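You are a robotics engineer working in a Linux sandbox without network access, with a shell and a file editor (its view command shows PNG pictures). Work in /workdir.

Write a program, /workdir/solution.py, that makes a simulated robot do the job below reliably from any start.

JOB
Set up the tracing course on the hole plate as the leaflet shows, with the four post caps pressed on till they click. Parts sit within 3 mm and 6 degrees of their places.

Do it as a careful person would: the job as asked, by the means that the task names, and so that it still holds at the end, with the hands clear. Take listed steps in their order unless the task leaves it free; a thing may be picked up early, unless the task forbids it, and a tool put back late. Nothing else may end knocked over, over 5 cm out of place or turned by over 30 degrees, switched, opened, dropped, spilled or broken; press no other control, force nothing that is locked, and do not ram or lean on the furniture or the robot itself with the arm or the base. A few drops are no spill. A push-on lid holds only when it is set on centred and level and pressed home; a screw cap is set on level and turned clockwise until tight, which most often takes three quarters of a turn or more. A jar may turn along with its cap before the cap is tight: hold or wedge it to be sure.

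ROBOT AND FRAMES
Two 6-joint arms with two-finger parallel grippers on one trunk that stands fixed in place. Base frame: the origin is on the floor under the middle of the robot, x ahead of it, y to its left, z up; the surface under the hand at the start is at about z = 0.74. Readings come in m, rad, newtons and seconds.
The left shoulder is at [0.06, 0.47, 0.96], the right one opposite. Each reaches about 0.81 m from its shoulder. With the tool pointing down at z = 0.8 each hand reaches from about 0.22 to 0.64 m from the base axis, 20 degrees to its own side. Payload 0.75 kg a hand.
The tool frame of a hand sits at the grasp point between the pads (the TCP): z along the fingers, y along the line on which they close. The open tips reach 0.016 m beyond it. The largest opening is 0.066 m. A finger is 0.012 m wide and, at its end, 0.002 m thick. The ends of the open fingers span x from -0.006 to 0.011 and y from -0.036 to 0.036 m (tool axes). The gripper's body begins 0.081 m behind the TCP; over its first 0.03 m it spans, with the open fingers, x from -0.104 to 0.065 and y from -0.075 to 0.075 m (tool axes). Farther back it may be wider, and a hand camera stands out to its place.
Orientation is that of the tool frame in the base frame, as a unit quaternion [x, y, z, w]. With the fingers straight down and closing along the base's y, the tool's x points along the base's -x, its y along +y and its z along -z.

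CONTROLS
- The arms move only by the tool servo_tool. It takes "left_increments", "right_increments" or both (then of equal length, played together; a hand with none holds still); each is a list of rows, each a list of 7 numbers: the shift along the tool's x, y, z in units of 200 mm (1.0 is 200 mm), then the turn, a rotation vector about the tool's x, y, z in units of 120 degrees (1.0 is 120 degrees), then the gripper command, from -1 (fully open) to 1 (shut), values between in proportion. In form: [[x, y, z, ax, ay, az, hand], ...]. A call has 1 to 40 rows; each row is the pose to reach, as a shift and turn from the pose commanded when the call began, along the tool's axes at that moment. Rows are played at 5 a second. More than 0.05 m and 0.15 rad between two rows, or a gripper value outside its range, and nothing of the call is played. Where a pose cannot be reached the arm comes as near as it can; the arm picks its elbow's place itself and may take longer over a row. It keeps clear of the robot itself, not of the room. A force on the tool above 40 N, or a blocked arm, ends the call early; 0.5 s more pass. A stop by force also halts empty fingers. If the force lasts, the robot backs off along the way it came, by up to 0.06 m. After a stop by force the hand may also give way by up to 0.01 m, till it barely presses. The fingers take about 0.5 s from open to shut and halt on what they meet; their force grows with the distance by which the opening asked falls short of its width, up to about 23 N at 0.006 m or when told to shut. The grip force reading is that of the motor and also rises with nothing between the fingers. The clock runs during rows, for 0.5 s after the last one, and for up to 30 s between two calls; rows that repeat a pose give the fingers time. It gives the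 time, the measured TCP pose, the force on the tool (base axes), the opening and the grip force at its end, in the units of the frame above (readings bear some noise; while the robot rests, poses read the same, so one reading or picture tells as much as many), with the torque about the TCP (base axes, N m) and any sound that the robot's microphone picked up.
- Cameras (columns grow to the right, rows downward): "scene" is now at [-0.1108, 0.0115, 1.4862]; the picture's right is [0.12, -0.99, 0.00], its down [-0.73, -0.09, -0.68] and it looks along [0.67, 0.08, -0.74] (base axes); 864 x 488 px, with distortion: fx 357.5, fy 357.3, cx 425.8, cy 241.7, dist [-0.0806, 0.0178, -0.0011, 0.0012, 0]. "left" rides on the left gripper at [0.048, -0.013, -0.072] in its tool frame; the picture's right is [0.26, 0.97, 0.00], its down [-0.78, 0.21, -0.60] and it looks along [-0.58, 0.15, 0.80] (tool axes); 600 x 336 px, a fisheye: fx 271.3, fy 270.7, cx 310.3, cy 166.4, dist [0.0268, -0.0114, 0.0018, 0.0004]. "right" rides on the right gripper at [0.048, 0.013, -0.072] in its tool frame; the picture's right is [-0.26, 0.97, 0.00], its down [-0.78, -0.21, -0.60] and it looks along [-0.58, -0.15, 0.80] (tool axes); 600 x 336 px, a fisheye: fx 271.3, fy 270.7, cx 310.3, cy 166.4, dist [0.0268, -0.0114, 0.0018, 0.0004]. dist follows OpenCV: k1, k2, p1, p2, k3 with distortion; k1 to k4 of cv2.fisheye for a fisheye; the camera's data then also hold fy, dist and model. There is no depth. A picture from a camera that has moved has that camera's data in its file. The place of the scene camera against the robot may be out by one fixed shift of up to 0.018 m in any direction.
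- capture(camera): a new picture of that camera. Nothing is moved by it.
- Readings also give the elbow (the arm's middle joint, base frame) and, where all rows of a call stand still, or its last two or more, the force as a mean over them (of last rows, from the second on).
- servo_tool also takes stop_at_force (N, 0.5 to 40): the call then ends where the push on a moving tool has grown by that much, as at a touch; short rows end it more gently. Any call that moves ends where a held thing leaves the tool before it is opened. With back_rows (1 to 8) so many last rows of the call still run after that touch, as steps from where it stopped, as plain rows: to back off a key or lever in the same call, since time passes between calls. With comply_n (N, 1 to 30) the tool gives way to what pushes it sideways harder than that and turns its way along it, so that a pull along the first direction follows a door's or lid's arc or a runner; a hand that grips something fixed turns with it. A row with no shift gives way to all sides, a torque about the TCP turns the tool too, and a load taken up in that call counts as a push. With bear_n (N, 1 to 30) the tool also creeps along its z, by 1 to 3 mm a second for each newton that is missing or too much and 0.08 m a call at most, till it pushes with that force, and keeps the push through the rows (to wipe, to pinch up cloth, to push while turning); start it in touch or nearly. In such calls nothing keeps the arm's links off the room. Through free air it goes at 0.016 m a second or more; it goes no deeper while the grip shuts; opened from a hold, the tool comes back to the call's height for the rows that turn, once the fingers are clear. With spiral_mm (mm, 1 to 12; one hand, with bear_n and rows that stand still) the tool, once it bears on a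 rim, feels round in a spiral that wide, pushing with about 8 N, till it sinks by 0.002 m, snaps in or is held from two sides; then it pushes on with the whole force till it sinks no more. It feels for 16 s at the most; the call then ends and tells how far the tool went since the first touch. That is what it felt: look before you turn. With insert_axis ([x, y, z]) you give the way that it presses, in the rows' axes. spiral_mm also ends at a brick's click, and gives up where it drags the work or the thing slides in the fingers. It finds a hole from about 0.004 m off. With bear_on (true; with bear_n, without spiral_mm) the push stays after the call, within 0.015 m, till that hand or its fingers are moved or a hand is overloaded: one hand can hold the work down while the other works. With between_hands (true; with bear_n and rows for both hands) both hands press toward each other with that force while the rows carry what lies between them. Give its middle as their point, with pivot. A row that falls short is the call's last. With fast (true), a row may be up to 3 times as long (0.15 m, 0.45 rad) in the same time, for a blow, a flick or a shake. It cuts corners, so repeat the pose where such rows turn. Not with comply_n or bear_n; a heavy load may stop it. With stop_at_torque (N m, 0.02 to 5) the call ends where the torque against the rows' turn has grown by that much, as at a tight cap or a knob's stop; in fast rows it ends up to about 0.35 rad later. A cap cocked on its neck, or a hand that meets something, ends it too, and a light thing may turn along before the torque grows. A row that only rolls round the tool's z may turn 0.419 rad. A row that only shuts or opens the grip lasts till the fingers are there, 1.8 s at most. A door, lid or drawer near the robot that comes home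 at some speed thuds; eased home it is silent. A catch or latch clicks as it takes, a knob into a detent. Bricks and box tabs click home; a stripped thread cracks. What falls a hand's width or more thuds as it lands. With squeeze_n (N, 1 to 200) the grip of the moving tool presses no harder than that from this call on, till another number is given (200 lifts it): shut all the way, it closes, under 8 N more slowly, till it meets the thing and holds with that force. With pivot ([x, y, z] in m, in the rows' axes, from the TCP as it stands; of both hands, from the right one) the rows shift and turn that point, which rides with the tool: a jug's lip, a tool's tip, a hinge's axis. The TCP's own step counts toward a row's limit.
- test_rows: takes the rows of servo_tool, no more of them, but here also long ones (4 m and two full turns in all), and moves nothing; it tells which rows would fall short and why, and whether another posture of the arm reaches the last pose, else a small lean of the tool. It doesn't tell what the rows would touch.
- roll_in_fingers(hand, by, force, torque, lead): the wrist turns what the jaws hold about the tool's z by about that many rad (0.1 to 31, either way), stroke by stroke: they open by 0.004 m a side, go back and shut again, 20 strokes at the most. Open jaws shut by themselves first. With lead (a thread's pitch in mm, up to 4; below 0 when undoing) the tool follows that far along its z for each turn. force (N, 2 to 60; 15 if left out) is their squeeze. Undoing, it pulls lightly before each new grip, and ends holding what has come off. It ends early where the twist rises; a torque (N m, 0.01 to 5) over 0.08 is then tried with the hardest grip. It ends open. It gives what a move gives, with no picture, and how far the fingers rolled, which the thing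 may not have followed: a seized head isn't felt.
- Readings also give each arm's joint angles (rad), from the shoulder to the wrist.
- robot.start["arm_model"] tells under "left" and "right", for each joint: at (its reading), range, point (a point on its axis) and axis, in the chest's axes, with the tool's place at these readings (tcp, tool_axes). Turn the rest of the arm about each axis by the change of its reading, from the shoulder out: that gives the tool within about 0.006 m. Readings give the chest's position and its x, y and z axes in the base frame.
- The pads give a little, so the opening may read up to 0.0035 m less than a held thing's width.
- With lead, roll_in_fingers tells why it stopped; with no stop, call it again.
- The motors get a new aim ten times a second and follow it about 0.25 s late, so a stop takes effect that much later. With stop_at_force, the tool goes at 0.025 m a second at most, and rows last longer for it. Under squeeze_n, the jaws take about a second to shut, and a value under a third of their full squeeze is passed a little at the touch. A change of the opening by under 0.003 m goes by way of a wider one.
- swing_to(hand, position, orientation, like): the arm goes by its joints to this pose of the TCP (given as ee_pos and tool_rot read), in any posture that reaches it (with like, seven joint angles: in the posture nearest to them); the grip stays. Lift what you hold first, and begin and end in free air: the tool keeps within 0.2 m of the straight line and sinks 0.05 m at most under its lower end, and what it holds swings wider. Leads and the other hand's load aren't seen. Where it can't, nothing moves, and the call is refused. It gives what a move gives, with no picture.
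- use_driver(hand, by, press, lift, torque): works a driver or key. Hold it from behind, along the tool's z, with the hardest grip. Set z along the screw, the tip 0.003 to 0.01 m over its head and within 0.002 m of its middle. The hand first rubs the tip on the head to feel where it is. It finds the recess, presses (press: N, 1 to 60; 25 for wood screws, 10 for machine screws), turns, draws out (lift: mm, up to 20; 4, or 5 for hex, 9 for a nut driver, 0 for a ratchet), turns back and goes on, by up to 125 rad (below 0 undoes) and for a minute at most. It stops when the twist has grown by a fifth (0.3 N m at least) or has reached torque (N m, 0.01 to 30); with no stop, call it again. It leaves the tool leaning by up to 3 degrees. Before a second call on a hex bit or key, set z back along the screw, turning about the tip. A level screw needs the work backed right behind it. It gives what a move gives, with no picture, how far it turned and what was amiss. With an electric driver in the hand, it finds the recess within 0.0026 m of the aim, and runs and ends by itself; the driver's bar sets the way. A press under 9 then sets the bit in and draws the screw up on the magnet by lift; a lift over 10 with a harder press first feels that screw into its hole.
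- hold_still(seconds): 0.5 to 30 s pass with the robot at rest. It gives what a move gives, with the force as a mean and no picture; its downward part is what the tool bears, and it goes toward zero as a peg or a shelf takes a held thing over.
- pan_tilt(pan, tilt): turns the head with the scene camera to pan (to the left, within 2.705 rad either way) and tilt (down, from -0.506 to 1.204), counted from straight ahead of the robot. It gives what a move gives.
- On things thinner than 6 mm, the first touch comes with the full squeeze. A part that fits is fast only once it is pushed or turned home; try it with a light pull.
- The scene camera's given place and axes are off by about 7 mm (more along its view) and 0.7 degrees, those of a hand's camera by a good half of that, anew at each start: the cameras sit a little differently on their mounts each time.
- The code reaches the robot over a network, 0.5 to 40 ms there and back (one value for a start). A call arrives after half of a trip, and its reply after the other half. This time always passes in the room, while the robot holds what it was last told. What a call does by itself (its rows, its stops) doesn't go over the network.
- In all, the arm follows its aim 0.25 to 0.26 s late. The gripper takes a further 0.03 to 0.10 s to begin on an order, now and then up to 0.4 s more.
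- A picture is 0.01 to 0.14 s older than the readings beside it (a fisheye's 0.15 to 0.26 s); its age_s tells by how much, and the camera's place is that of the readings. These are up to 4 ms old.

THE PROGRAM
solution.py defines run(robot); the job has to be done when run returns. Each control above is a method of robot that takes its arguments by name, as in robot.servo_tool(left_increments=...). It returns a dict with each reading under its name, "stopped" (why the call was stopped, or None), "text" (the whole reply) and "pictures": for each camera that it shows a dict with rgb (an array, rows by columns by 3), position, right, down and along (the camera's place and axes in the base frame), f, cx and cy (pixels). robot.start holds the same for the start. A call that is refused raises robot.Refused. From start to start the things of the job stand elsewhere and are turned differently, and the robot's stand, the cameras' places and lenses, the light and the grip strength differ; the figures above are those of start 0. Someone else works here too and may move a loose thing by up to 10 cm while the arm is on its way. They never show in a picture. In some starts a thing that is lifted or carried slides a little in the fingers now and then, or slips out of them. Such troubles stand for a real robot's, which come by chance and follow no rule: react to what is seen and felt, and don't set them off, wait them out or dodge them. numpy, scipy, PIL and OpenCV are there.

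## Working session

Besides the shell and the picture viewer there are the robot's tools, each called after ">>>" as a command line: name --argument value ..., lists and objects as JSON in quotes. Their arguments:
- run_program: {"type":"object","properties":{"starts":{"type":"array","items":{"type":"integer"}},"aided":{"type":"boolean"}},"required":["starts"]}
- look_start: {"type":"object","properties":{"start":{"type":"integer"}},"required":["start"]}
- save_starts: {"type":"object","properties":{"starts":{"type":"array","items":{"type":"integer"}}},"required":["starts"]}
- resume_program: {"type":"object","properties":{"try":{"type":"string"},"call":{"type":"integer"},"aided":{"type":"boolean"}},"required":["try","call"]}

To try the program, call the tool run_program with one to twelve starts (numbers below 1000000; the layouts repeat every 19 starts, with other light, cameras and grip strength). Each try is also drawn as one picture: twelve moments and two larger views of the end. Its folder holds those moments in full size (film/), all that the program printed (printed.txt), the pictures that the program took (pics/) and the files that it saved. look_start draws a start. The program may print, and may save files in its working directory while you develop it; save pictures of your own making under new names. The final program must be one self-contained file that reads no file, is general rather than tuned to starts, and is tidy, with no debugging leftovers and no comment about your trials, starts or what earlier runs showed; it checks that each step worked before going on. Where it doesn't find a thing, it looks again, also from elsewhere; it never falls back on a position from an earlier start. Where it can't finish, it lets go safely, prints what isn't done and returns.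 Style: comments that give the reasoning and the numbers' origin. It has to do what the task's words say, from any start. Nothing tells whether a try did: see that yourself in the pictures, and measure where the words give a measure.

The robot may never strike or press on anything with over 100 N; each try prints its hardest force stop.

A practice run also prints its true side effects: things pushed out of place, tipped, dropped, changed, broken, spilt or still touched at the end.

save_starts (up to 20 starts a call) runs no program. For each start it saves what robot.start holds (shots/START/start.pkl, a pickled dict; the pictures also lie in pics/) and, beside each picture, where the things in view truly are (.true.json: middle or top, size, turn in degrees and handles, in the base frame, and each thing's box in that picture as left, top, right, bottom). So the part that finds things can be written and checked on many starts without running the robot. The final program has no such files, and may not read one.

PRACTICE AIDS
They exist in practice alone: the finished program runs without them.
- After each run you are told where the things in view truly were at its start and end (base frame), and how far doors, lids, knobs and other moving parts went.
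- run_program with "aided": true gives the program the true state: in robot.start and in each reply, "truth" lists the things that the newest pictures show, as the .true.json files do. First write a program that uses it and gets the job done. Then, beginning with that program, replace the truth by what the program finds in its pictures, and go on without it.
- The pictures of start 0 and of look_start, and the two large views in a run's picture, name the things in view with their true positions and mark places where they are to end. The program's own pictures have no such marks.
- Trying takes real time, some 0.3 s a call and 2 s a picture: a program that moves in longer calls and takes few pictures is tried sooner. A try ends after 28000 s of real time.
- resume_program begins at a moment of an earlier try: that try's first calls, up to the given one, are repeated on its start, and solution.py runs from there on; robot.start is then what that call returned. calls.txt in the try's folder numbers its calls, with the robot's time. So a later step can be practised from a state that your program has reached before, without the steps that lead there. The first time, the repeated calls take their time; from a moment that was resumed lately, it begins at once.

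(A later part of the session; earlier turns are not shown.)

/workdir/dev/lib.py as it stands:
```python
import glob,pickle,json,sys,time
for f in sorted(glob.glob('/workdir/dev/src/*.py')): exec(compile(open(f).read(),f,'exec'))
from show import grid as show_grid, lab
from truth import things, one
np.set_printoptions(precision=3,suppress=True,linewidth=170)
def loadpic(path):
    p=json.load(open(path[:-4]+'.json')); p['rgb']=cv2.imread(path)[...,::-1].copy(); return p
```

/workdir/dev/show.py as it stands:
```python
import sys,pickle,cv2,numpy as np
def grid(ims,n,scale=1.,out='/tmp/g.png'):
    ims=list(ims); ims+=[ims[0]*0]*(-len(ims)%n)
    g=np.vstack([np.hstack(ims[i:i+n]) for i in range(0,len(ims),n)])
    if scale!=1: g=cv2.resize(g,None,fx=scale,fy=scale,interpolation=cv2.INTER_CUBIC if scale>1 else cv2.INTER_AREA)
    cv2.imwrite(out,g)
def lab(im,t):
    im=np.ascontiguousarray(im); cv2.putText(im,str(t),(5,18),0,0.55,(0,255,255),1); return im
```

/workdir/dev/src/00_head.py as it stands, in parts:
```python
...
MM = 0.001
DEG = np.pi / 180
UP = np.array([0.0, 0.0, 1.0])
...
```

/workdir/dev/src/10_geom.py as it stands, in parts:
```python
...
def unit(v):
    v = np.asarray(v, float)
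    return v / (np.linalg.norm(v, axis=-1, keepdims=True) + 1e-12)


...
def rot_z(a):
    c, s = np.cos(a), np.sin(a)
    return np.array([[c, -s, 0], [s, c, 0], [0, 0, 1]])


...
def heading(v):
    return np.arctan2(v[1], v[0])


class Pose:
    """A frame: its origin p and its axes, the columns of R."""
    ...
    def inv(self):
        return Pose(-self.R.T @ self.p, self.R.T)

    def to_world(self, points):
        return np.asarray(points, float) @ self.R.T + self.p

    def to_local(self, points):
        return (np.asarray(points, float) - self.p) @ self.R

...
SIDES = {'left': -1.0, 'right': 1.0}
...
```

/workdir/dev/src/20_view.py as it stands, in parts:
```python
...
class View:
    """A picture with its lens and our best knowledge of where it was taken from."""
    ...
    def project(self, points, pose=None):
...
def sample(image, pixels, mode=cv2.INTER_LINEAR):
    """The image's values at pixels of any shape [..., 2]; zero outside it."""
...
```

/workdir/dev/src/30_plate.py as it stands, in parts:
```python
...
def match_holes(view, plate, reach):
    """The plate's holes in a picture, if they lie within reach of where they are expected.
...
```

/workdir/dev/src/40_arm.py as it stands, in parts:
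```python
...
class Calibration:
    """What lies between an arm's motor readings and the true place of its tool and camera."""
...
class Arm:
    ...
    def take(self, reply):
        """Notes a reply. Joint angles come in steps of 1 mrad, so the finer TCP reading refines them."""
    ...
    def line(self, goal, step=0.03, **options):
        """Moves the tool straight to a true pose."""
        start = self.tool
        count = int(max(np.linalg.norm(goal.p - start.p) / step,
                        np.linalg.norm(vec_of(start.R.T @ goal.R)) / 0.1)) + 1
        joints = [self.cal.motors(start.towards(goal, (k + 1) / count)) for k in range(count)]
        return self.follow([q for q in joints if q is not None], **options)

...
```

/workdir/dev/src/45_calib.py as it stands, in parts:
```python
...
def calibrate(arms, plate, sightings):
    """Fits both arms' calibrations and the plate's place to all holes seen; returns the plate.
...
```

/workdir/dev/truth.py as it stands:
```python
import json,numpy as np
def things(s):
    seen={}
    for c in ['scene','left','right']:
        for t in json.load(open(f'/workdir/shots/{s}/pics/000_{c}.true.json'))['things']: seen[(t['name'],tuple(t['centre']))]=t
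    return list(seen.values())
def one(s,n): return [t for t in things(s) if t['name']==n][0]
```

```bash
cd /workdir/dev/src && cat > 50_shapes.py <<'EOF'
# ---------------------------------------------------------------- shapes
# Sizes (in mm) were measured on close-up pictures. A part's frame has its origin in the middle
# of its underside and z up. A shape is a list of convex pieces, each given by its corners.

def lathe(*profiles, count=32):
    """Convex pieces of a round part, each from a profile of (radius, height) pairs."""
    angles = np.linspace(0, 2 * np.pi, count, endpoint=False)
    return [np.concatenate([np.c_[r * np.cos(angles), r * np.sin(angles), np.full(count, z)] for r, z in profile]) * MM
            for profile in profiles]


def ball_profile(radius, height):
    return [(radius * np.sin(a), height - radius * np.cos(a)) for a in np.linspace(0.1, np.pi - 0.1, 13)]


def slab(length, width, bottom, top, corner):
    """A box with rounded upright edges."""
    rim = [(sx * (length / 2 - corner + corner * np.cos(a)), sy * (width / 2 - corner + corner * np.sin(a)))
           for sx in (-1, 1) for sy in (-1, 1) for a in np.linspace(0, np.pi / 2, 5)]
    return np.array([(x, y, z) for x, y in rim for z in (bottom, top)]) * MM


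PEG = [(3, 0), (4, 1), (4, 14)]
SHAPES = {
    'cone': lathe(PEG, [(10, 14), (10, 26), (1, 58)]),
    'ball': lathe(PEG, [(10, 14), (10, 28)], [(2.5, 28), (2.5, 47)], ball_profile(10, 56)),
    'teach': lathe(PEG, [(10, 14), (10, 28)], [(3, 28), (3, 56), (0.3, 70)]),
    'post': lathe(PEG, [(9, 14), (9, 44)], [(4, 44), (4, 71), (3, 72)]),
    'cap': lathe([(9, 0), (9, 15), (7, 18)]),
    'ring': lathe([(10, 0), (10, 8)]),
    'bar': [slab(142, 22, 0, 8, 7)],
}


def paint(view, pieces, pose, mask=None):
    """The pixels that a shape covers."""
    mask = np.zeros(view.grey.shape, np.uint8) if mask is None else mask
    for piece in pieces:
        corners = pose.to_world(piece)
        if view.pose.to_local(corners)[:, 2].min() > 0:
            hull = cv2.convexHull(np.clip(view.project(corners), -2000, 2000).astype(np.float32))
            cv2.fillConvexPoly(mask, np.round(hull * 16).astype(np.int32), 1, shift=4)
    return mask


def outline(view, pieces, pose, spacing=3.0):
    """Points (part frame) along a shape's silhouette, their pixels and their outward normals."""
    along = unit(pose.to_world(np.concatenate(pieces).mean(axis=0)) - view.pose.p)
    across = unit(np.cross(along, [0.3, 0.5, 0.81]))
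    facing = Pose(view.pose.p, np.c_[across, np.cross(along, across), along]).inv() * pose
    flats = [facing.to_world(piece) for piece in pieces]
    flats = [(f[:, :2] / np.maximum(f[:, 2:], 1e-3) * view.focal[0]).astype(np.float32) for f in flats]
    hulls = [cv2.convexHull(f, returnPoints=False).ravel() for f in flats]
    points, tangents = [], []
    for k, (piece, flat, hull) in enumerate(zip(pieces, flats, hulls)):
        ring = np.r_[hull, hull[0]]
        marks = np.r_[0, np.cumsum(np.linalg.norm(np.diff(flat[ring], axis=0), axis=1))]
        at = np.arange(spacing / 2, marks[-1], spacing)
        edge = np.searchsorted(marks, at) - 1
        share = ((at - marks[edge]) / (marks[edge + 1] - marks[edge]))[:, None]
        first, second = ring[edge], ring[edge + 1]
        spots = flat[first] * (1 - share) + flat[second] * share
        keep = np.ones(len(at), bool)
        for other in range(len(pieces)):
            if other != k:
                rim = flats[other][hulls[other]]
                sides = unit(np.roll(rim, -1, axis=0) - rim)
                offsets = spots[:, None] - rim[None]
                keep &= (sides[:, 0] * offsets[..., 1] - sides[:, 1] * offsets[..., 0]).min(axis=1) < -1.0
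        points.append((piece[first] * (1 - share) + piece[second] * share)[keep])
        tangents.append(unit(piece[second] - piece[first])[keep])
    points, tangents = np.concatenate(points), np.concatenate(tangents)
    pixels = view.project(pose.to_world(points))
    run = unit(view.project(pose.to_world(points + 0.1 * MM * tangents)) - pixels)
    return points, pixels, np.c_[run[:, 1], -run[:, 0]]


EOF
cd .. && cat > geo.py <<'EOF'
from lib import *
o=pickle.load(open('../runs/005_start2/out.pkl','rb')); d=pickle.load(open('../runs/007_start2/log.pkl','rb'))
class Rb: start=o[0]['read']
arms={s:Arm(Rb,s) for s in SIDES}
try:
    cal,plate=pickle.load(open('cal2.pkl','rb')); plate=Pose(*plate)
    for s in SIDES: arms[s].cal=Calibration(s,cal[s])
except FileNotFoundError:
    for s in SIDES: arms[s].cal=Calibration(s,d['cal'][s])
    plate=Pose([0.481,0.005,0.762],rot_z(-97.5*DEG)); sight=[(s,q,Pose(p,R)) for s,q,p,R in d['sight']]
    for e in o:
        a=arms[e['side']]; a.take(e['read']); v=View(e['pic'],a.tool*a.cal.mount)
        if e['tag']=='plate':
            m=match_holes(v,plate,0.02); sight.append((a.side,a.q,plate.inv()*m[2]))
    plate=calibrate(arms,plate,sight); pickle.dump(({s:a.cal.x for s,a in arms.items()},(plate.p,plate.R)),open('cal2.pkl','wb'))
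    print(plate.p,heading(plate.R[:,0])/DEG)
    for s,a in arms.items(): print(s,a.cal.x[:6]/DEG,a.cal.x[6:9]/MM,a.cal.x[9:]/DEG)
V=[]
for e in o:
    a=arms[e['side']]; a.take(e['read']); V.append(View(e['pic'],a.tool*a.cal.mount))
def side_img(v,p,shape,w=0.018,z=(-0.012,0.085),ppm=7000,R=np.eye(3),dots=True):
    p=np.array(p); t=unit(np.cross(p-v.pose.p,UP))
    a,b=np.meshgrid(np.arange(-w,w,1/ppm),np.arange(z[1],z[0],-1/ppm))
    im=sample(v.rgb,v.project(p+a[...,None]*t+b[...,None]*UP),cv2.INTER_CUBIC); im=np.ascontiguousarray(np.clip(im*1.3,0,255)[...,::-1]).astype(np.uint8)
    if dots:
        pts,px,n=outline(v,shape,Pose(p,R)); X=Pose(p,R).to_world(pts); nrm=np.cross(t,UP); r=X-v.pose.p; Y=v.pose.p+r*(((p-v.pose.p)@nrm)/(r@nrm))[:,None]-p
        for y in Y: cv2.circle(im,(int(round((y@t+w)*ppm)),int(round((z[1]-y[2])*ppm))),1,(255,0,255),-1)
    for k in range(0,81,10): cv2.line(im,(0,int((z[1]-k*MM)*ppm)),(12,int((z[1]-k*MM)*ppm)),(0,255,255),1)
    return im
if __name__=='__main__':
    L=[(27,[0.331,-0.178,0.74],'cone'),(28,[0.641,-0.12,0.74],'ball'),(26,[0.417,-0.404,0.74],'teach'),(22,[0.565,-0.255,0.748],'post'),(24,[0.405,-0.255,0.762],'cap'),(55,[0.354,0.229,0.762],'ring')]
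    show_grid([side_img(V[k],p,SHAPES[n]) for k,p,n in L],6)
EOF
python3 geo.py
```

```text
[0.486 0.009 0.762] -96.98543231331381
left [ 0.16   0.704 -0.668 -2.457  0.432  2.384] [-4.725 -3.398  4.89 ] [-0.347 -0.069 -0.001 -0.032  0.165  0.054]
right [ 1.802  0.84  -0.852 -3.403 -2.537  3.257] [-0.818  2.139  4.053] [-0.038 -0.181  0.037 -0.029  0.071 -0.1  ]
```

```bash
cd /workdir/dev && ls -la . src && wc -l src/*.py *.py && cat src/00_head.py src/10_geom.py src/20_view.py
```

```text
.:
total 26236
drwxr-xr-x 3 agent agent     4096 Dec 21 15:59 .
drwxr-xr-x 7 agent agent     4096 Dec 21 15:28 ..
-rw-r--r-- 1 agent agent     5325 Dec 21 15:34 base0.py
-rw-r--r-- 1 agent agent     2479 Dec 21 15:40 cal0.py
-rw-r--r-- 1 agent agent      599 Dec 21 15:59 cal2.pkl
-rw-r--r-- 1 agent agent      420 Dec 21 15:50 devlog.py
-rw-r--r-- 1 agent agent     1106 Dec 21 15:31 e1.py
-rw-r--r-- 1 agent agent     2299 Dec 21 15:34 e2.py
-rw-r--r-- 1 agent agent     1021 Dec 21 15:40 e3.py
-rw-r--r-- 1 agent agent     1509 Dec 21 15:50 e4.py
-rw-r--r-- 1 agent agent     1519 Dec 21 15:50 e4b.py
-rw-r--r-- 1 agent agent      697 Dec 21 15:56 e5.py
-rw-r--r-- 1 agent agent      437 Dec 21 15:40 fr0.py
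-rw-r--r-- 1 agent agent      868 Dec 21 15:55 fr1.py
-rw-r--r-- 1 agent agent     2128 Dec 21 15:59 geo.py
-rw-r--r-- 1 agent agent      724 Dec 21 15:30 kin_an.py
-rw-r--r-- 1 agent agent      771 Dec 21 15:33 leaf.py
-rw-r--r-- 1 agent agent      370 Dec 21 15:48 lib.py
-rw-r--r-- 1 agent agent 26760007 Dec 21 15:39 pnp0.pkl
-rw-r--r-- 1 agent agent     2943 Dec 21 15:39 pnp0.py
-rw-r--r-- 1 agent agent     1310 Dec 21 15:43 reach.py
-rw-r--r-- 1 agent agent      446 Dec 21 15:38 show.py
drwxr-xr-x 2 agent agent     4096 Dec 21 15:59 src
-rw-r--r-- 1 agent agent      378 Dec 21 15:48 t_plate.py
-rw-r--r-- 1 agent agent      313 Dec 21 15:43 truth.py

src:
total 48
drwxr-xr-x 2 agent agent 4096 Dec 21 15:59 .
drwxr-xr-x 3 agent agent 4096 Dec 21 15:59 ..
-rw-r--r-- 1 agent agent  331 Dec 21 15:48 00_head.py
-rw-r--r-- 1 agent agent 4249 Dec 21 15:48 10_geom.py
-rw-r--r-- 1 agent agent 3442 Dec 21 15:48 20_view.py
-rw-r--r-- 1 agent agent 5959 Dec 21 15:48 30_plate.py
-rw-r--r-- 1 agent agent 7235 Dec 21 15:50 40_arm.py
-rw-r--r-- 1 agent agent 1485 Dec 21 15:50 45_calib.py
-rw-r--r-- 1 agent agent 3975 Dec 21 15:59 50_shapes.py
   13 src/00_head.py
  127 src/10_geom.py
   76 src/20_view.py
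  120 src/30_plate.py
  147 src/40_arm.py
   33 src/45_calib.py
   77 src/50_shapes.py
  100 base0.py
   37 cal0.py
   10 devlog.py
   21 e1.py
   41 e2.py
   17 e3.py
   24 e4.py
   24 e4b.py
   13 e5.py
    8 fr0.py
   15 fr1.py
   32 geo.py
   16 kin_an.py
   14 leaf.py
    7 lib.py
   48 pnp0.py
   20 reach.py
    8 show.py
    7 t_plate.py
    7 truth.py
 1062 total
"""Set up the tracing course on the hole plate."""
import cv2
import numpy as np
from scipy.optimize import least_squares
from scipy.spatial.transform import Rotation

MM = 0.001
DEG = np.pi / 180
UP = np.array([0.0, 0.0, 1.0])
TABLE_Z = 0.74
DECK_Z = 0.762          # top of the hole plate and of both part boards (22 mm thick)


# ---------------------------------------------------------------- geometry

def unit(v):
    v = np.asarray(v, float)
    return v / (np.linalg.norm(v, axis=-1, keepdims=True) + 1e-12)


def rot_y(a):
    c, s = np.cos(a), np.sin(a)
    return np.array([[c, 0, s], [0, 1, 0], [-s, 0, c]])


def rot_z(a):
    c, s = np.cos(a), np.sin(a)
    return np.array([[c, -s, 0], [s, c, 0], [0, 0, 1]])


def rot_vec(v):
    return cv2.Rodrigues(np.asarray(v, float))[0]


def vec_of(rot):
    return Rotation.from_matrix(rot).as_rotvec()


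def wrap(a):
    return (a + np.pi) % (2 * np.pi) - np.pi


def heading(v):
    return np.arctan2(v[1], v[0])


class Pose:
    """A frame: its origin p and its axes, the columns of R."""

    def __init__(self, p=(0, 0, 0), R=None):
        self.p = np.array(p, float)
        self.R = np.eye(3) if R is None else np.array(R, float)

    def __mul__(self, other):
        return Pose(self.p + self.R @ other.p, self.R @ other.R)

    def inv(self):
        return Pose(-self.R.T @ self.p, self.R.T)

    def to_world(self, points):
        return np.asarray(points, float) @ self.R.T + self.p

    def to_local(self, points):
        return (np.asarray(points, float) - self.p) @ self.R

    def shifted(self, by):
        return Pose(self.p + by, self.R)

    def nudged(self, x):
        """Shifted by x[:3] and turned about its own origin by x[3:], both in the parent's axes."""
        return Pose(self.p + x[:3], rot_vec(x[3:]) @ self.R)

    def towards(self, other, share):
        turn = rot_vec(share * vec_of(self.R.T @ other.R))
        return Pose(self.p + share * (other.p - self.p), self.R @ turn)


def tool_axes(yaw, tilt):
    """Fingers down, their ends leaning by tilt towards the heading yaw; the camera trails."""
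    return rot_z(yaw) @ rot_y(-tilt) @ np.diag([-1.0, 1.0, -1.0])


# ---------------------------------------------------------------- kinematics
# Link lengths: robot.start["arm_model"] with all joints turned back to zero. The arms are
# mirror images, so the waist and both rolls count the other way on the left.

SIDES = {'left': -1.0, 'right': 1.0}
UPPER_ARM = np.array([0.0595, 0.0, 0.3])
FOREARM = 0.3
HAND = 0.1998
JOINT_LOW = np.array([-3.054, -1.815, 0.035, -3.054, -1.832, -3.054])
JOINT_HIGH = np.array([3.054, 1.2217, 3.106, 3.054, 2.199, 3.054])


def shoulder(side):
    return np.array([0.06, -0.47 * SIDES[side], 0.96])


def joint_frames(side, q):
    """Elbow, wrist, the six joint axes and the tool's pose."""
    s = SIDES[side]
    waist = rot_z(s * q[0])
    upper = waist @ rot_y(q[1])
    fore = upper @ rot_y(q[2])
    rolled = fore @ rot_z(s * q[3])
    tool = rolled @ rot_y(q[4]) @ rot_z(s * q[5])
    elbow = shoulder(side) + upper @ UPPER_ARM
    wrist = elbow + FOREARM * fore[:, 2]
    axes = np.array([s * UP, waist[:, 1], waist[:, 1], s * fore[:, 2], rolled[:, 1], s * tool[:, 2]])
    return elbow, wrist, axes, Pose(wrist + HAND * tool[:, 2], tool)


def forward(side, q):
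    return joint_frames(side, q)[3]


def jacobian(side, q, point=None):
    """Shift of a point on the tool (the TCP by default) and turn of the tool, per joint."""
    elbow, wrist, axes, tool = joint_frames(side, q)
    pivots = np.array([shoulder(side), shoulder(side), elbow, wrist, wrist, wrist])
    return np.vstack([np.cross(axes, (tool.p if point is None else point) - pivots).T, axes.T])


def inverse(side, pose):
    """Joint angles with the elbow up and the wrist bent forward; None beyond the arm's length."""
    s = SIDES[side]
    wrist = pose.p - HAND * pose.R[:, 2] - shoulder(side)
    upper, crank = np.linalg.norm(UPPER_ARM), np.arctan2(UPPER_ARM[0], UPPER_ARM[2])
    cos_bend = (wrist @ wrist - upper ** 2 - FOREARM ** 2) / (2 * upper * FOREARM)
    if abs(cos_bend) > 1:
        return None
    bend = np.arccos(cos_bend)
    waist = heading(wrist)
    lift = (np.arctan2(np.hypot(wrist[0], wrist[1]), wrist[2]) - crank
            - np.arctan2(FOREARM * np.sin(bend), upper + FOREARM * np.cos(bend)))
    w = (rot_z(waist) @ rot_y(lift + bend + crank)).T @ pose.R
    return np.array([s * waist, lift, bend + crank, s * np.arctan2(w[1, 2], w[0, 2]),
                     np.arccos(np.clip(w[2, 2], -1, 1)), s * np.arctan2(w[2, 1], -w[2, 0])])


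# ---------------------------------------------------------------- pictures

def given_camera(picture):
    axes = np.stack([picture['right'], picture['down'], picture['along']], axis=1)
    return Pose(picture['position'], Rotation.from_matrix(axes).as_matrix())


class View:
    """A picture with its lens and our best knowledge of where it was taken from."""

    def __init__(self, picture, pose):
        self.rgb = np.asarray(picture['rgb'], np.float32)
        self.pose = pose
        self.fisheye = picture['model'] == 'fisheye'
        self.dist = np.array(picture['dist'], float)
        self.focal = np.array([picture['f'], picture['fy']], float)
        self.centre = np.array([picture['cx'], picture['cy']], float)
        self.grey = self.rgb.mean(axis=2)
        self.free = np.ones(self.grey.shape, np.uint8)      # pixels that show the room
        if self.fisheye:
            # The lens's image circle ends about 300 px from the middle of the picture.
            rows, cols = np.indices(self.grey.shape)
            self.free[np.hypot(cols - cols.mean(), rows - rows.mean()) > 288] = 0

    def project(self, points, pose=None):
        x, y, z = np.moveaxis((pose or self.pose).to_local(points), -1, 0)
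        k = self.dist
        if self.fisheye:
            r = np.hypot(x, y) + 1e-12
            t = np.arctan2(r, z)
            t2 = np.minimum(t * t, 2.5)
            scale = t * (1 + t2 * (k[0] + t2 * (k[1] + t2 * (k[2] + t2 * k[3])))) / r
            a, b = x * scale, y * scale
        else:
            x, y = x / np.maximum(z, 1e-3), y / np.maximum(z, 1e-3)
            r2 = x * x + y * y
            scale = 1 + r2 * (k[0] + r2 * (k[1] + r2 * k[4]))
            a = x * scale + 2 * k[2] * x * y + k[3] * (r2 + 2 * x * x)
            b = y * scale + k[2] * (r2 + 2 * y * y) + 2 * k[3] * x * y
        return np.stack([a, b], axis=-1) * self.focal + self.centre

    def rays(self, pixels):
        pixels = np.asarray(pixels, float).reshape(-1, 1, 2)
        lens = np.array([[self.focal[0], 0, self.centre[0]], [0, self.focal[1], self.centre[1]], [0, 0, 1]])
        undistort = cv2.fisheye.undistortPoints if self.fisheye else cv2.undistortPoints
        flat = undistort(pixels, lens, self.dist).reshape(-1, 2)
        return unit(np.c_[flat, np.ones(len(flat))]) @ self.pose.R.T

    def on_level(self, pixels, z):
        """Where the pixels' rays meet the level plane at height z."""
        rays = self.rays(pixels)
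        return self.pose.p + rays * ((z - self.pose.p[2]) / np.minimum(rays[:, 2], -1e-3))[:, None]

    def shows(self, pixels):
        return sample(self.free, pixels, cv2.INTER_NEAREST) > 0


def sample(image, pixels, mode=cv2.INTER_LINEAR):
    """The image's values at pixels of any shape [..., 2]; zero outside it."""
    shape = pixels.shape[:-1]
    flat = np.clip(pixels.reshape(-1, 2), -1e4, 1e4).astype(np.float32)
    count = len(flat)
    flat = np.pad(flat, ((0, -count % 512 if count else 512), (0, 0))).reshape(-1, 512, 2)
    values = cv2.remap(image, flat, None, mode)
    return values.reshape(-1, *image.shape[2:])[:count].reshape(*shape, *image.shape[2:])


def level_grid(x_range, y_range, z, step):
    x, y = np.meshgrid(np.arange(*x_range, step), np.arange(*y_range, step), indexing='ij')
    return np.stack([x, y, np.full_like(x, z)], axis=-1)


def disc(radius):
    return cv2.getStructuringElement(cv2.MORPH_ELLIPSE, (2 * radius + 1, 2 * radius + 1))
```

```bash
cd /workdir/dev && cat src/30_plate.py src/40_arm.py src/45_calib.py src/50_shapes.py
```

```text
# ---------------------------------------------------------------- the hole plate
# Plate frame: origin in the middle of its top, x from column A to F, y from row 1 to 4.
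# The holes are 40 mm apart and the orange name bar lies along row 1.

HOLES = {column + row: np.array([(i - 2.5) * 0.04, (j - 1.5) * 0.04, 0.0])
         for i, column in enumerate('ABCDEF') for j, row in enumerate('1234')}
HOLE_POINTS = np.array(list(HOLES.values()))


def spot_darkness(grey, radius):
    """How much darker (0 to 1) each pixel is than its surroundings, for spots under that radius."""
    around = cv2.morphologyEx(grey, cv2.MORPH_CLOSE, disc(radius))
    return (around - grey) / (around + 10)


def find_plate(view):
    """The plate in a picture of the whole bench, by its pattern of holes; None if not seen."""
    step = 2 * MM
    grid = level_grid((0.15, 0.85), (-0.45, 0.45), DECK_Z, step)
    dark = spot_darkness(sample(view.grey, view.project(grid)), 5)
    spots = np.clip(cv2.GaussianBlur(dark, (0, 0), 1.5) - cv2.GaussianBlur(dark, (0, 0), 5), -0.1, 0.1)
    best = (-np.inf, None, None)
    for yaw in np.arange(0, 180, 2) * DEG:
        pattern = np.zeros((141, 141), np.float32)
        cells = np.round((HOLE_POINTS @ rot_z(yaw).T)[:, :2] / step).astype(int) + 70
        pattern[cells[:, 0], cells[:, 1]] = 1 / len(cells)
        score = cv2.filter2D(spots, -1, pattern, borderType=cv2.BORDER_CONSTANT)
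        at = np.unravel_index(score.argmax(), score.shape)
        if score[at] > best[0]:
            best = (score[at], grid[at], yaw)
    if best[0] < 0.035:
        return None
    plates = [Pose(best[1], rot_z(best[2] + turn)) for turn in (0, np.pi)]
    bar = level_grid((-0.04, 0.04), (-0.086, -0.072), 0.003, step).reshape(-1, 3)
    colours = [sample(view.rgb, view.project(plate.to_world(bar))) for plate in plates]
    return plates[int(np.argmax([np.mean(c[:, 0] - c[:, 2]) for c in colours]))]


def dark_spots(view):
    """Middles of the small round dark patches: candidates for holes."""
    grey = cv2.GaussianBlur(view.grey, (0, 0), 0.7)
    mask = (spot_darkness(grey, 18 if view.fisheye else 4) > 0.28) & (view.free > 0)
    _, _, stats, middles = cv2.connectedComponentsWithStats(mask.astype(np.uint8))
    area, box = stats[:, 4], stats[:, 2] * stats[:, 3]
    return middles[(area > 3) & (area < 1200) & (area > 0.5 * box)]


def camera_from_points(view, start, points, pixels, shift=0.03, turn=0.1):
    """The camera's pose that puts the points on the pixels, kept near start where they leave it open."""
    spread = np.repeat([shift, turn], 3)

    def residuals(x):
        return np.r_[(view.project(points, start.nudged(x * spread)) - pixels).ravel() / 0.3, x]

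    return start.nudged(least_squares(residuals, np.zeros(6), loss='soft_l1', max_nfev=25).x * spread)


def hole_middles(view, camera, plate):
    """Indices of the holes that show as whole rings near their expected places, and their pixels."""
    angles = np.linspace(0, 2 * np.pi, 24, endpoint=False)
    spokes = np.c_[np.cos(angles), np.sin(angles), 0 * angles]
    radii = np.linspace(2 * MM, 8 * MM, 31)
    circle = np.c_[spokes[:, :2], np.ones(len(spokes))]
    pixels = view.project(plate.to_world(HOLE_POINTS[:, None, None] + spokes[:, None] * radii[:, None]), camera)
    greys = sample(view.grey, pixels, cv2.INTER_CUBIC)
    found, middles = [], []
    for k in np.nonzero(view.shows(pixels).all(axis=(1, 2)))[0]:
        rise = np.maximum(np.diff(greys[k], axis=1), 0) ** 2
        edge = rise @ ((radii[1:] + radii[:-1]) / 2) / (rise.sum(axis=1) + 1e-9)
        fit = np.linalg.lstsq(circle, edge, rcond=None)[0]
        is_dark = np.mean(greys[k][:, :5]) < 0.8 * np.percentile(greys[k][:, -3:], 20)
        if is_dark and np.std(circle @ fit - edge) < 0.35 * MM and abs(fit[2] - 4.6 * MM) < 0.8 * MM:
            found.append(k)
            middles.append(HOLE_POINTS[k] + [fit[0], fit[1], 0])
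    return np.array(found, int), view.project(plate.to_world(np.reshape(middles, (-1, 3))), camera)


def match_holes(view, plate, reach):
    """The plate's holes in a picture, if they lie within reach of where they are expected.

    Returns their indices, their pixels and the camera's pose that they imply, or None.
    """
    spots = dark_spots(view)
    if len(spots) < 4:
        return None
    holes = plate.to_world(HOLE_POINTS)
    flat = view.on_level(spots, DECK_Z)
    shifts = (flat[:, None] - holes[None]).reshape(-1, 3)
    shifts = shifts[np.linalg.norm(shifts, axis=1) < reach]
    # Every pairing of a spot with a hole proposes a shift; the best supported ones are tried out.
    votes = np.exp(-np.sum((shifts[:, None] - shifts[None]) ** 2, axis=2) / (5 * MM) ** 2).sum(axis=1)
    best, tried = None, []
    for shift in shifts[np.argsort(-votes)]:
        if len(tried) == 6:
            break
        if any(np.linalg.norm(shift - other) < 15 * MM for other in tried):
            continue
        tried.append(shift)
        camera = view.pose.shifted(-shift)
        for limit in (8 * MM, 8 * MM, 4 * MM, 2 * MM):
            gaps = np.linalg.norm(view.project(holes, camera)[:, None] - spots[None], axis=2)
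            near = gaps.min(axis=1) < limit * view.focal[0] / np.linalg.norm(holes - camera.p, axis=1) + 0.5
            if near.sum() < 4:
                break
            camera = camera_from_points(view, camera, holes[near], spots[gaps.argmin(axis=1)][near])
        else:
            if best is None or near.sum() > best[0]:
                best = (near.sum(), camera)
    if best is None:
        return None
    camera = best[1]
    for _ in range(2):
        found, pixels = hole_middles(view, camera, plate)
        if len(found) < 4:
            return None
        camera = camera_from_points(view, view.pose, holes[found], pixels)
    good = np.linalg.norm(view.project(holes[found], camera) - pixels, axis=1) < 0.8
    return (found[good], pixels[good], camera) if good.sum() >= 4 else None


# ---------------------------------------------------------------- one arm

OPEN = 0.066


def gravity_load(side, q):
    """Torque of the arm's own weight on each joint (N m), for links of about 0.8 kg."""
    elbow, wrist, axes, tool = joint_frames(side, q)
    base = shoulder(side)
    weights = np.array([0.7 * elbow + 0.3 * base, 0.55 * wrist + 0.45 * elbow, (wrist + tool.p) / 2])
    force = -9.81 * np.outer([0.8, 0.75, 0.85], UP)
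    return np.array([axes[j] @ np.cross(weights[first:] - pivot, force[first:]).sum(axis=0) for j, (first, pivot)
                     in enumerate([(0, base), (0, base), (1, elbow), (2, wrist), (2, wrist), (2, wrist)])])


class Calibration:
    """What lies between an arm's motor readings and the true place of its tool and camera."""

    # Joint zeros (the tool is 2 to 6 degrees from its reading), the camera's shift and turn on
    # its mount (4 mm, 0.4 degrees), and the give of shoulder, elbow and wrist per N m of load.
    SPREAD = np.r_[np.array([1.5, 1.0, 1.0, 3, 3, 3]) * DEG, [4 * MM] * 3, [0.4 * DEG] * 3,
                   np.array([0.05, 0.15, 0.3]) * DEG]

    def __init__(self, side, x=None):
        self.side = side
        self.x = np.zeros(len(self.SPREAD)) if x is None else x
        s = SIDES[side]
        axes = np.array([[-0.26 * s, 0.97, 0], [-0.78, -0.21 * s, -0.6], [-0.58, -0.15 * s, 0.8]]).T
        self.mount = Pose([0.048, 0.013 * s, -0.072], Rotation.from_matrix(axes).as_matrix()).nudged(self.x[6:12])

    def bend(self, load):
        """True minus read joint angles."""
        give = self.x[[12, 12, 13, 14, 14, 14]]
        return self.x[:6] + give * (load - [0, 8.0, 3.5, 0, 0, 0])

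    def tool(self, q, load=None):
        return forward(self.side, q + self.bend(gravity_load(self.side, q) if load is None else load))

    def motors(self, pose):
        """The readings at which the tool truly has this pose, or None."""
        q = inverse(self.side, pose)
        return None if q is None else q - self.bend(gravity_load(self.side, q))


class Arm:
    def __init__(self, robot, side):
        self.robot, self.side = robot, side
        self.cal = Calibration(side)
        self.opening = OPEN                 # the opening last asked for
        self.trim = np.zeros((2, 6))        # learnt extra lag of each joint, going down and going up
        self.way = np.zeros(6)              # the direction in which each joint was last driven
        self.take(robot.start)
        self.commanded = self.read_pose()

    def read_pose(self):
        return Pose(self.reply[self.side + '_ee_pos'],
                    Rotation.from_quat(self.reply[self.side + '_tool_rot']).as_matrix())

    def take(self, reply):
        """Notes a reply. Joint angles come in steps of 1 mrad, so the finer TCP reading refines them."""
        self.reply = reply
        q = np.delete(reply[self.side + '_joint angles'], 2)
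        read, model = self.read_pose(), forward(self.side, q)
        weight = 1 / np.repeat([0.12 * MM, 0.0008], 3)
        system = np.vstack([jacobian(self.side, q) * weight[:, None], np.eye(6) / 0.0005])
        gap = np.r_[read.p - model.p, vec_of(read.R @ model.R.T)] * weight
        self.q = q + np.linalg.lstsq(system, np.r_[gap, np.zeros(6)], rcond=None)[0]

    @property
    def tool(self):
        return self.cal.tool(self.q)

    @property
    def gap(self):
        return self.reply[self.side + '_opening']

    def lag(self, q, way):
        """Reading minus command of joints that are driven in the direction way (0: left at rest).

        The joints sag and have friction, both growing with their load; the figures were measured
        by stepping each joint to and fro, and trim follows what differs on the day.
        """
        load = gravity_load(self.side, q)
        sag = np.array([0, 0.165 * load[1], 0.1 * load[2], 0, 0.25 + 0.6 * load[4], 0]) * DEG
        friction = np.array([0.22, 0.11 * load[1], 0.19 * load[2], 0.1, 0.12, 0.3]) * DEG
        up, down = sag - friction + self.trim[1], sag + friction + self.trim[0]
        return np.where(way > 0, up, np.where(way < 0, down, (up + down) / 2))

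    def drive(self, poses, opening=None, **options):
        """Plays commanded poses as rows; returns why the call was stopped, or None."""
        self.opening = self.opening if opening is None else opening
        grip = float(np.clip(1 - 2 * self.opening / OPEN, -1, 1))
        for first in range(0, len(poses), 40):
            steps = [self.commanded.inv() * pose for pose in poses[first:first + 40]]
            rows = [[*map(float, step.p / 0.2), *map(float, vec_of(step.R) / (120 * DEG)), grip] for step in steps]
            self.take(self.robot.servo_tool(**{self.side + '_increments': rows}, **options))
            self.commanded = poses[first:first + 40][-1]
            if self.reply['stopped']:
                self.commanded = self.read_pose()
                return self.reply['stopped']
        return None

    def follow(self, joints, **options):
        """Drives through these motor angles, each command led by the lag its joint will have."""
        poses, last, at = [], self.commanded, self.q
        for q in joints:
            self.way = np.where(np.abs(q - at) > 0.04 * DEG, np.sign(q - at), 0)
            at = np.where(self.way != 0, q, at)
            pose = forward(self.side, q - self.lag(q, self.way))
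            step = last.inv() * pose
            count = int(max(np.linalg.norm(step.p) / 0.048, np.linalg.norm(vec_of(step.R)) / 0.145)) + 1
            poses += [last.towards(pose, (k + 1) / count) for k in range(count)]
            last = pose
        return self.drive(poses, **options)

    def line(self, goal, step=0.03, **options):
        """Moves the tool straight to a true pose."""
        start = self.tool
        count = int(max(np.linalg.norm(goal.p - start.p) / step,
                        np.linalg.norm(vec_of(start.R.T @ goal.R)) / 0.1)) + 1
        joints = [self.cal.motors(start.towards(goal, (k + 1) / count)) for k in range(count)]
        return self.follow([q for q in joints if q is not None], **options)

    def learn(self, goal):
        """After a move through free air: what the driven joints missed goes into their lag."""
        miss = np.clip(self.q - self.cal.motors(goal), -0.5 * DEG, 0.5 * DEG)
        for j in np.nonzero(self.way)[0]:
            self.trim[int(self.way[j] > 0), j] += 0.6 * miss[j]

    def swing(self, goal, opening=None):
        """A move by the joints; it also pins the commanded pose down anew."""
        q = self.cal.motors(goal)
        self.way = np.sign(q - self.q)
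        q = q - self.lag(q, self.way)
        pose = forward(self.side, q)
        self.take(self.robot.swing_to(hand=self.side, position=pose.p.tolist(), like=np.insert(q, 2, 0).tolist(),
                                      orientation=Rotation.from_matrix(pose.R).as_quat().tolist()))
        self.commanded = self.read_pose() if self.reply['stopped'] else pose

    def set_opening(self, opening, **options):
        self.drive([self.commanded], opening, **options)

    def look(self):
        picture = self.robot.capture(camera=self.side)['pictures'][self.side]
        return View(picture, self.tool * self.cal.mount)


# ---------------------------------------------------------------- calibration on the plate

def calibrate(arms, plate, sightings):
    """Fits both arms' calibrations and the plate's place to all holes seen; returns the plate.

    A sighting is (side, motor angles, view, hole indices, pixels). Play in the gears leaves about
    0.1 degrees per joint unexplained, so each picture counts as one camera pose that good.
    """
    size = len(Calibration.SPREAD)
    sides = list(arms)
    loads = [gravity_load(side, q) for side, q, _ in sightings]
    error = np.repeat([0.45 * MM, 0.12 * DEG], 3)

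    def unpack(x):
        cals = {side: Calibration(side, x[k * size:(k + 1) * size] * Calibration.SPREAD)
                for k, side in enumerate(sides)}
        return cals, plate.nudged(np.r_[x[-3:-1] * 0.05, 0, 0, 0, x[-1] * 0.1])

    def residuals(x):
        cals, moved = unpack(x)
        parts = [x]
        for (side, q, camera), load in zip(sightings, loads):
            model, seen = cals[side].tool(q, load) * cals[side].mount, moved * camera
            parts.append(np.r_[model.p - seen.p, cv2.Rodrigues(model.R @ seen.R.T)[0].ravel()] / error)
        return np.concatenate(parts)

    start = np.r_[np.concatenate([arms[side].cal.x / Calibration.SPREAD for side in sides]), 0, 0, 0]
    cals, plate = unpack(least_squares(residuals, start, loss='soft_l1', f_scale=2.5, max_nfev=15).x)
    for side in sides:
        arms[side].cal = cals[side]
    return plate


# ---------------------------------------------------------------- shapes
# Sizes (in mm) were measured on close-up pictures. A part's frame has its origin in the middle
# of its underside and z up. A shape is a list of convex pieces, each given by its corners.

def lathe(*profiles, count=32):
    """Convex pieces of a round part, each from a profile of (radius, height) pairs."""
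    angles = np.linspace(0, 2 * np.pi, count, endpoint=False)
    return [np.concatenate([np.c_[r * np.cos(angles), r * np.sin(angles), np.full(count, z)] for r, z in profile]) * MM
            for profile in profiles]


def ball_profile(radius, height):
    return [(radius * np.sin(a), height - radius * np.cos(a)) for a in np.linspace(0.1, np.pi - 0.1, 13)]


def slab(length, width, bottom, top, corner):
    """A box with rounded upright edges."""
    rim = [(sx * (length / 2 - corner + corner * np.cos(a)), sy * (width / 2 - corner + corner * np.sin(a)))
           for sx in (-1, 1) for sy in (-1, 1) for a in np.linspace(0, np.pi / 2, 5)]
    return np.array([(x, y, z) for x, y in rim for z in (bottom, top)]) * MM


PEG = [(3, 0), (4, 1), (4, 14)]
SHAPES = {
    'cone': lathe(PEG, [(10, 14), (10, 26), (1, 58)]),
    'ball': lathe(PEG, [(10, 14), (10, 28)], [(2.5, 28), (2.5, 47)], ball_profile(10, 56)),
    'teach': lathe(PEG, [(10, 14), (10, 28)], [(3, 28), (3, 56), (0.3, 70)]),
    'post': lathe(PEG, [(9, 14), (9, 44)], [(4, 44), (4, 71), (3, 72)]),
    'cap': lathe([(9, 0), (9, 15), (7, 18)]),
    'ring': lathe([(10, 0), (10, 8)]),
    'bar': [slab(142, 22, 0, 8, 7)],
}


def paint(view, pieces, pose, mask=None):
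    """The pixels that a shape covers."""
    mask = np.zeros(view.grey.shape, np.uint8) if mask is None else mask
    for piece in pieces:
        corners = pose.to_world(piece)
        if view.pose.to_local(corners)[:, 2].min() > 0:
            hull = cv2.convexHull(np.clip(view.project(corners), -2000, 2000).astype(np.float32))
            cv2.fillConvexPoly(mask, np.round(hull * 16).astype(np.int32), 1, shift=4)
    return mask


def outline(view, pieces, pose, spacing=3.0):
    """Points (part frame) along a shape's silhouette, their pixels and their outward normals."""
    along = unit(pose.to_world(np.concatenate(pieces).mean(axis=0)) - view.pose.p)
    across = unit(np.cross(along, [0.3, 0.5, 0.81]))
    facing = Pose(view.pose.p, np.c_[across, np.cross(along, across), along]).inv() * pose
    flats = [facing.to_world(piece) for piece in pieces]
    flats = [(f[:, :2] / np.maximum(f[:, 2:], 1e-3) * view.focal[0]).astype(np.float32) for f in flats]
    hulls = [cv2.convexHull(f, returnPoints=False).ravel() for f in flats]
    points, tangents = [], []
    for k, (piece, flat, hull) in enumerate(zip(pieces, flats, hulls)):
        ring = np.r_[hull, hull[0]]
        marks = np.r_[0, np.cumsum(np.linalg.norm(np.diff(flat[ring], axis=0), axis=1))]
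        at = np.arange(spacing / 2, marks[-1], spacing)
        edge = np.searchsorted(marks, at) - 1
        share = ((at - marks[edge]) / (marks[edge + 1] - marks[edge]))[:, None]
        first, second = ring[edge], ring[edge + 1]
        spots = flat[first] * (1 - share) + flat[second] * share
        keep = np.ones(len(at), bool)
        for other in range(len(pieces)):
            if other != k:
                rim = flats[other][hulls[other]]
                sides = unit(np.roll(rim, -1, axis=0) - rim)
                offsets = spots[:, None] - rim[None]
                keep &= (sides[:, 0] * offsets[..., 1] - sides[:, 1] * offsets[..., 0]).min(axis=1) < -1.0
        points.append((piece[first] * (1 - share) + piece[second] * share)[keep])
        tangents.append(unit(piece[second] - piece[first])[keep])
    points, tangents = np.concatenate(points), np.concatenate(tangents)
    pixels = view.project(pose.to_world(points))
    run = unit(view.project(pose.to_world(points + 0.1 * MM * tangents)) - pixels)
    return points, pixels, np.c_[run[:, 1], -run[:, 0]]
```

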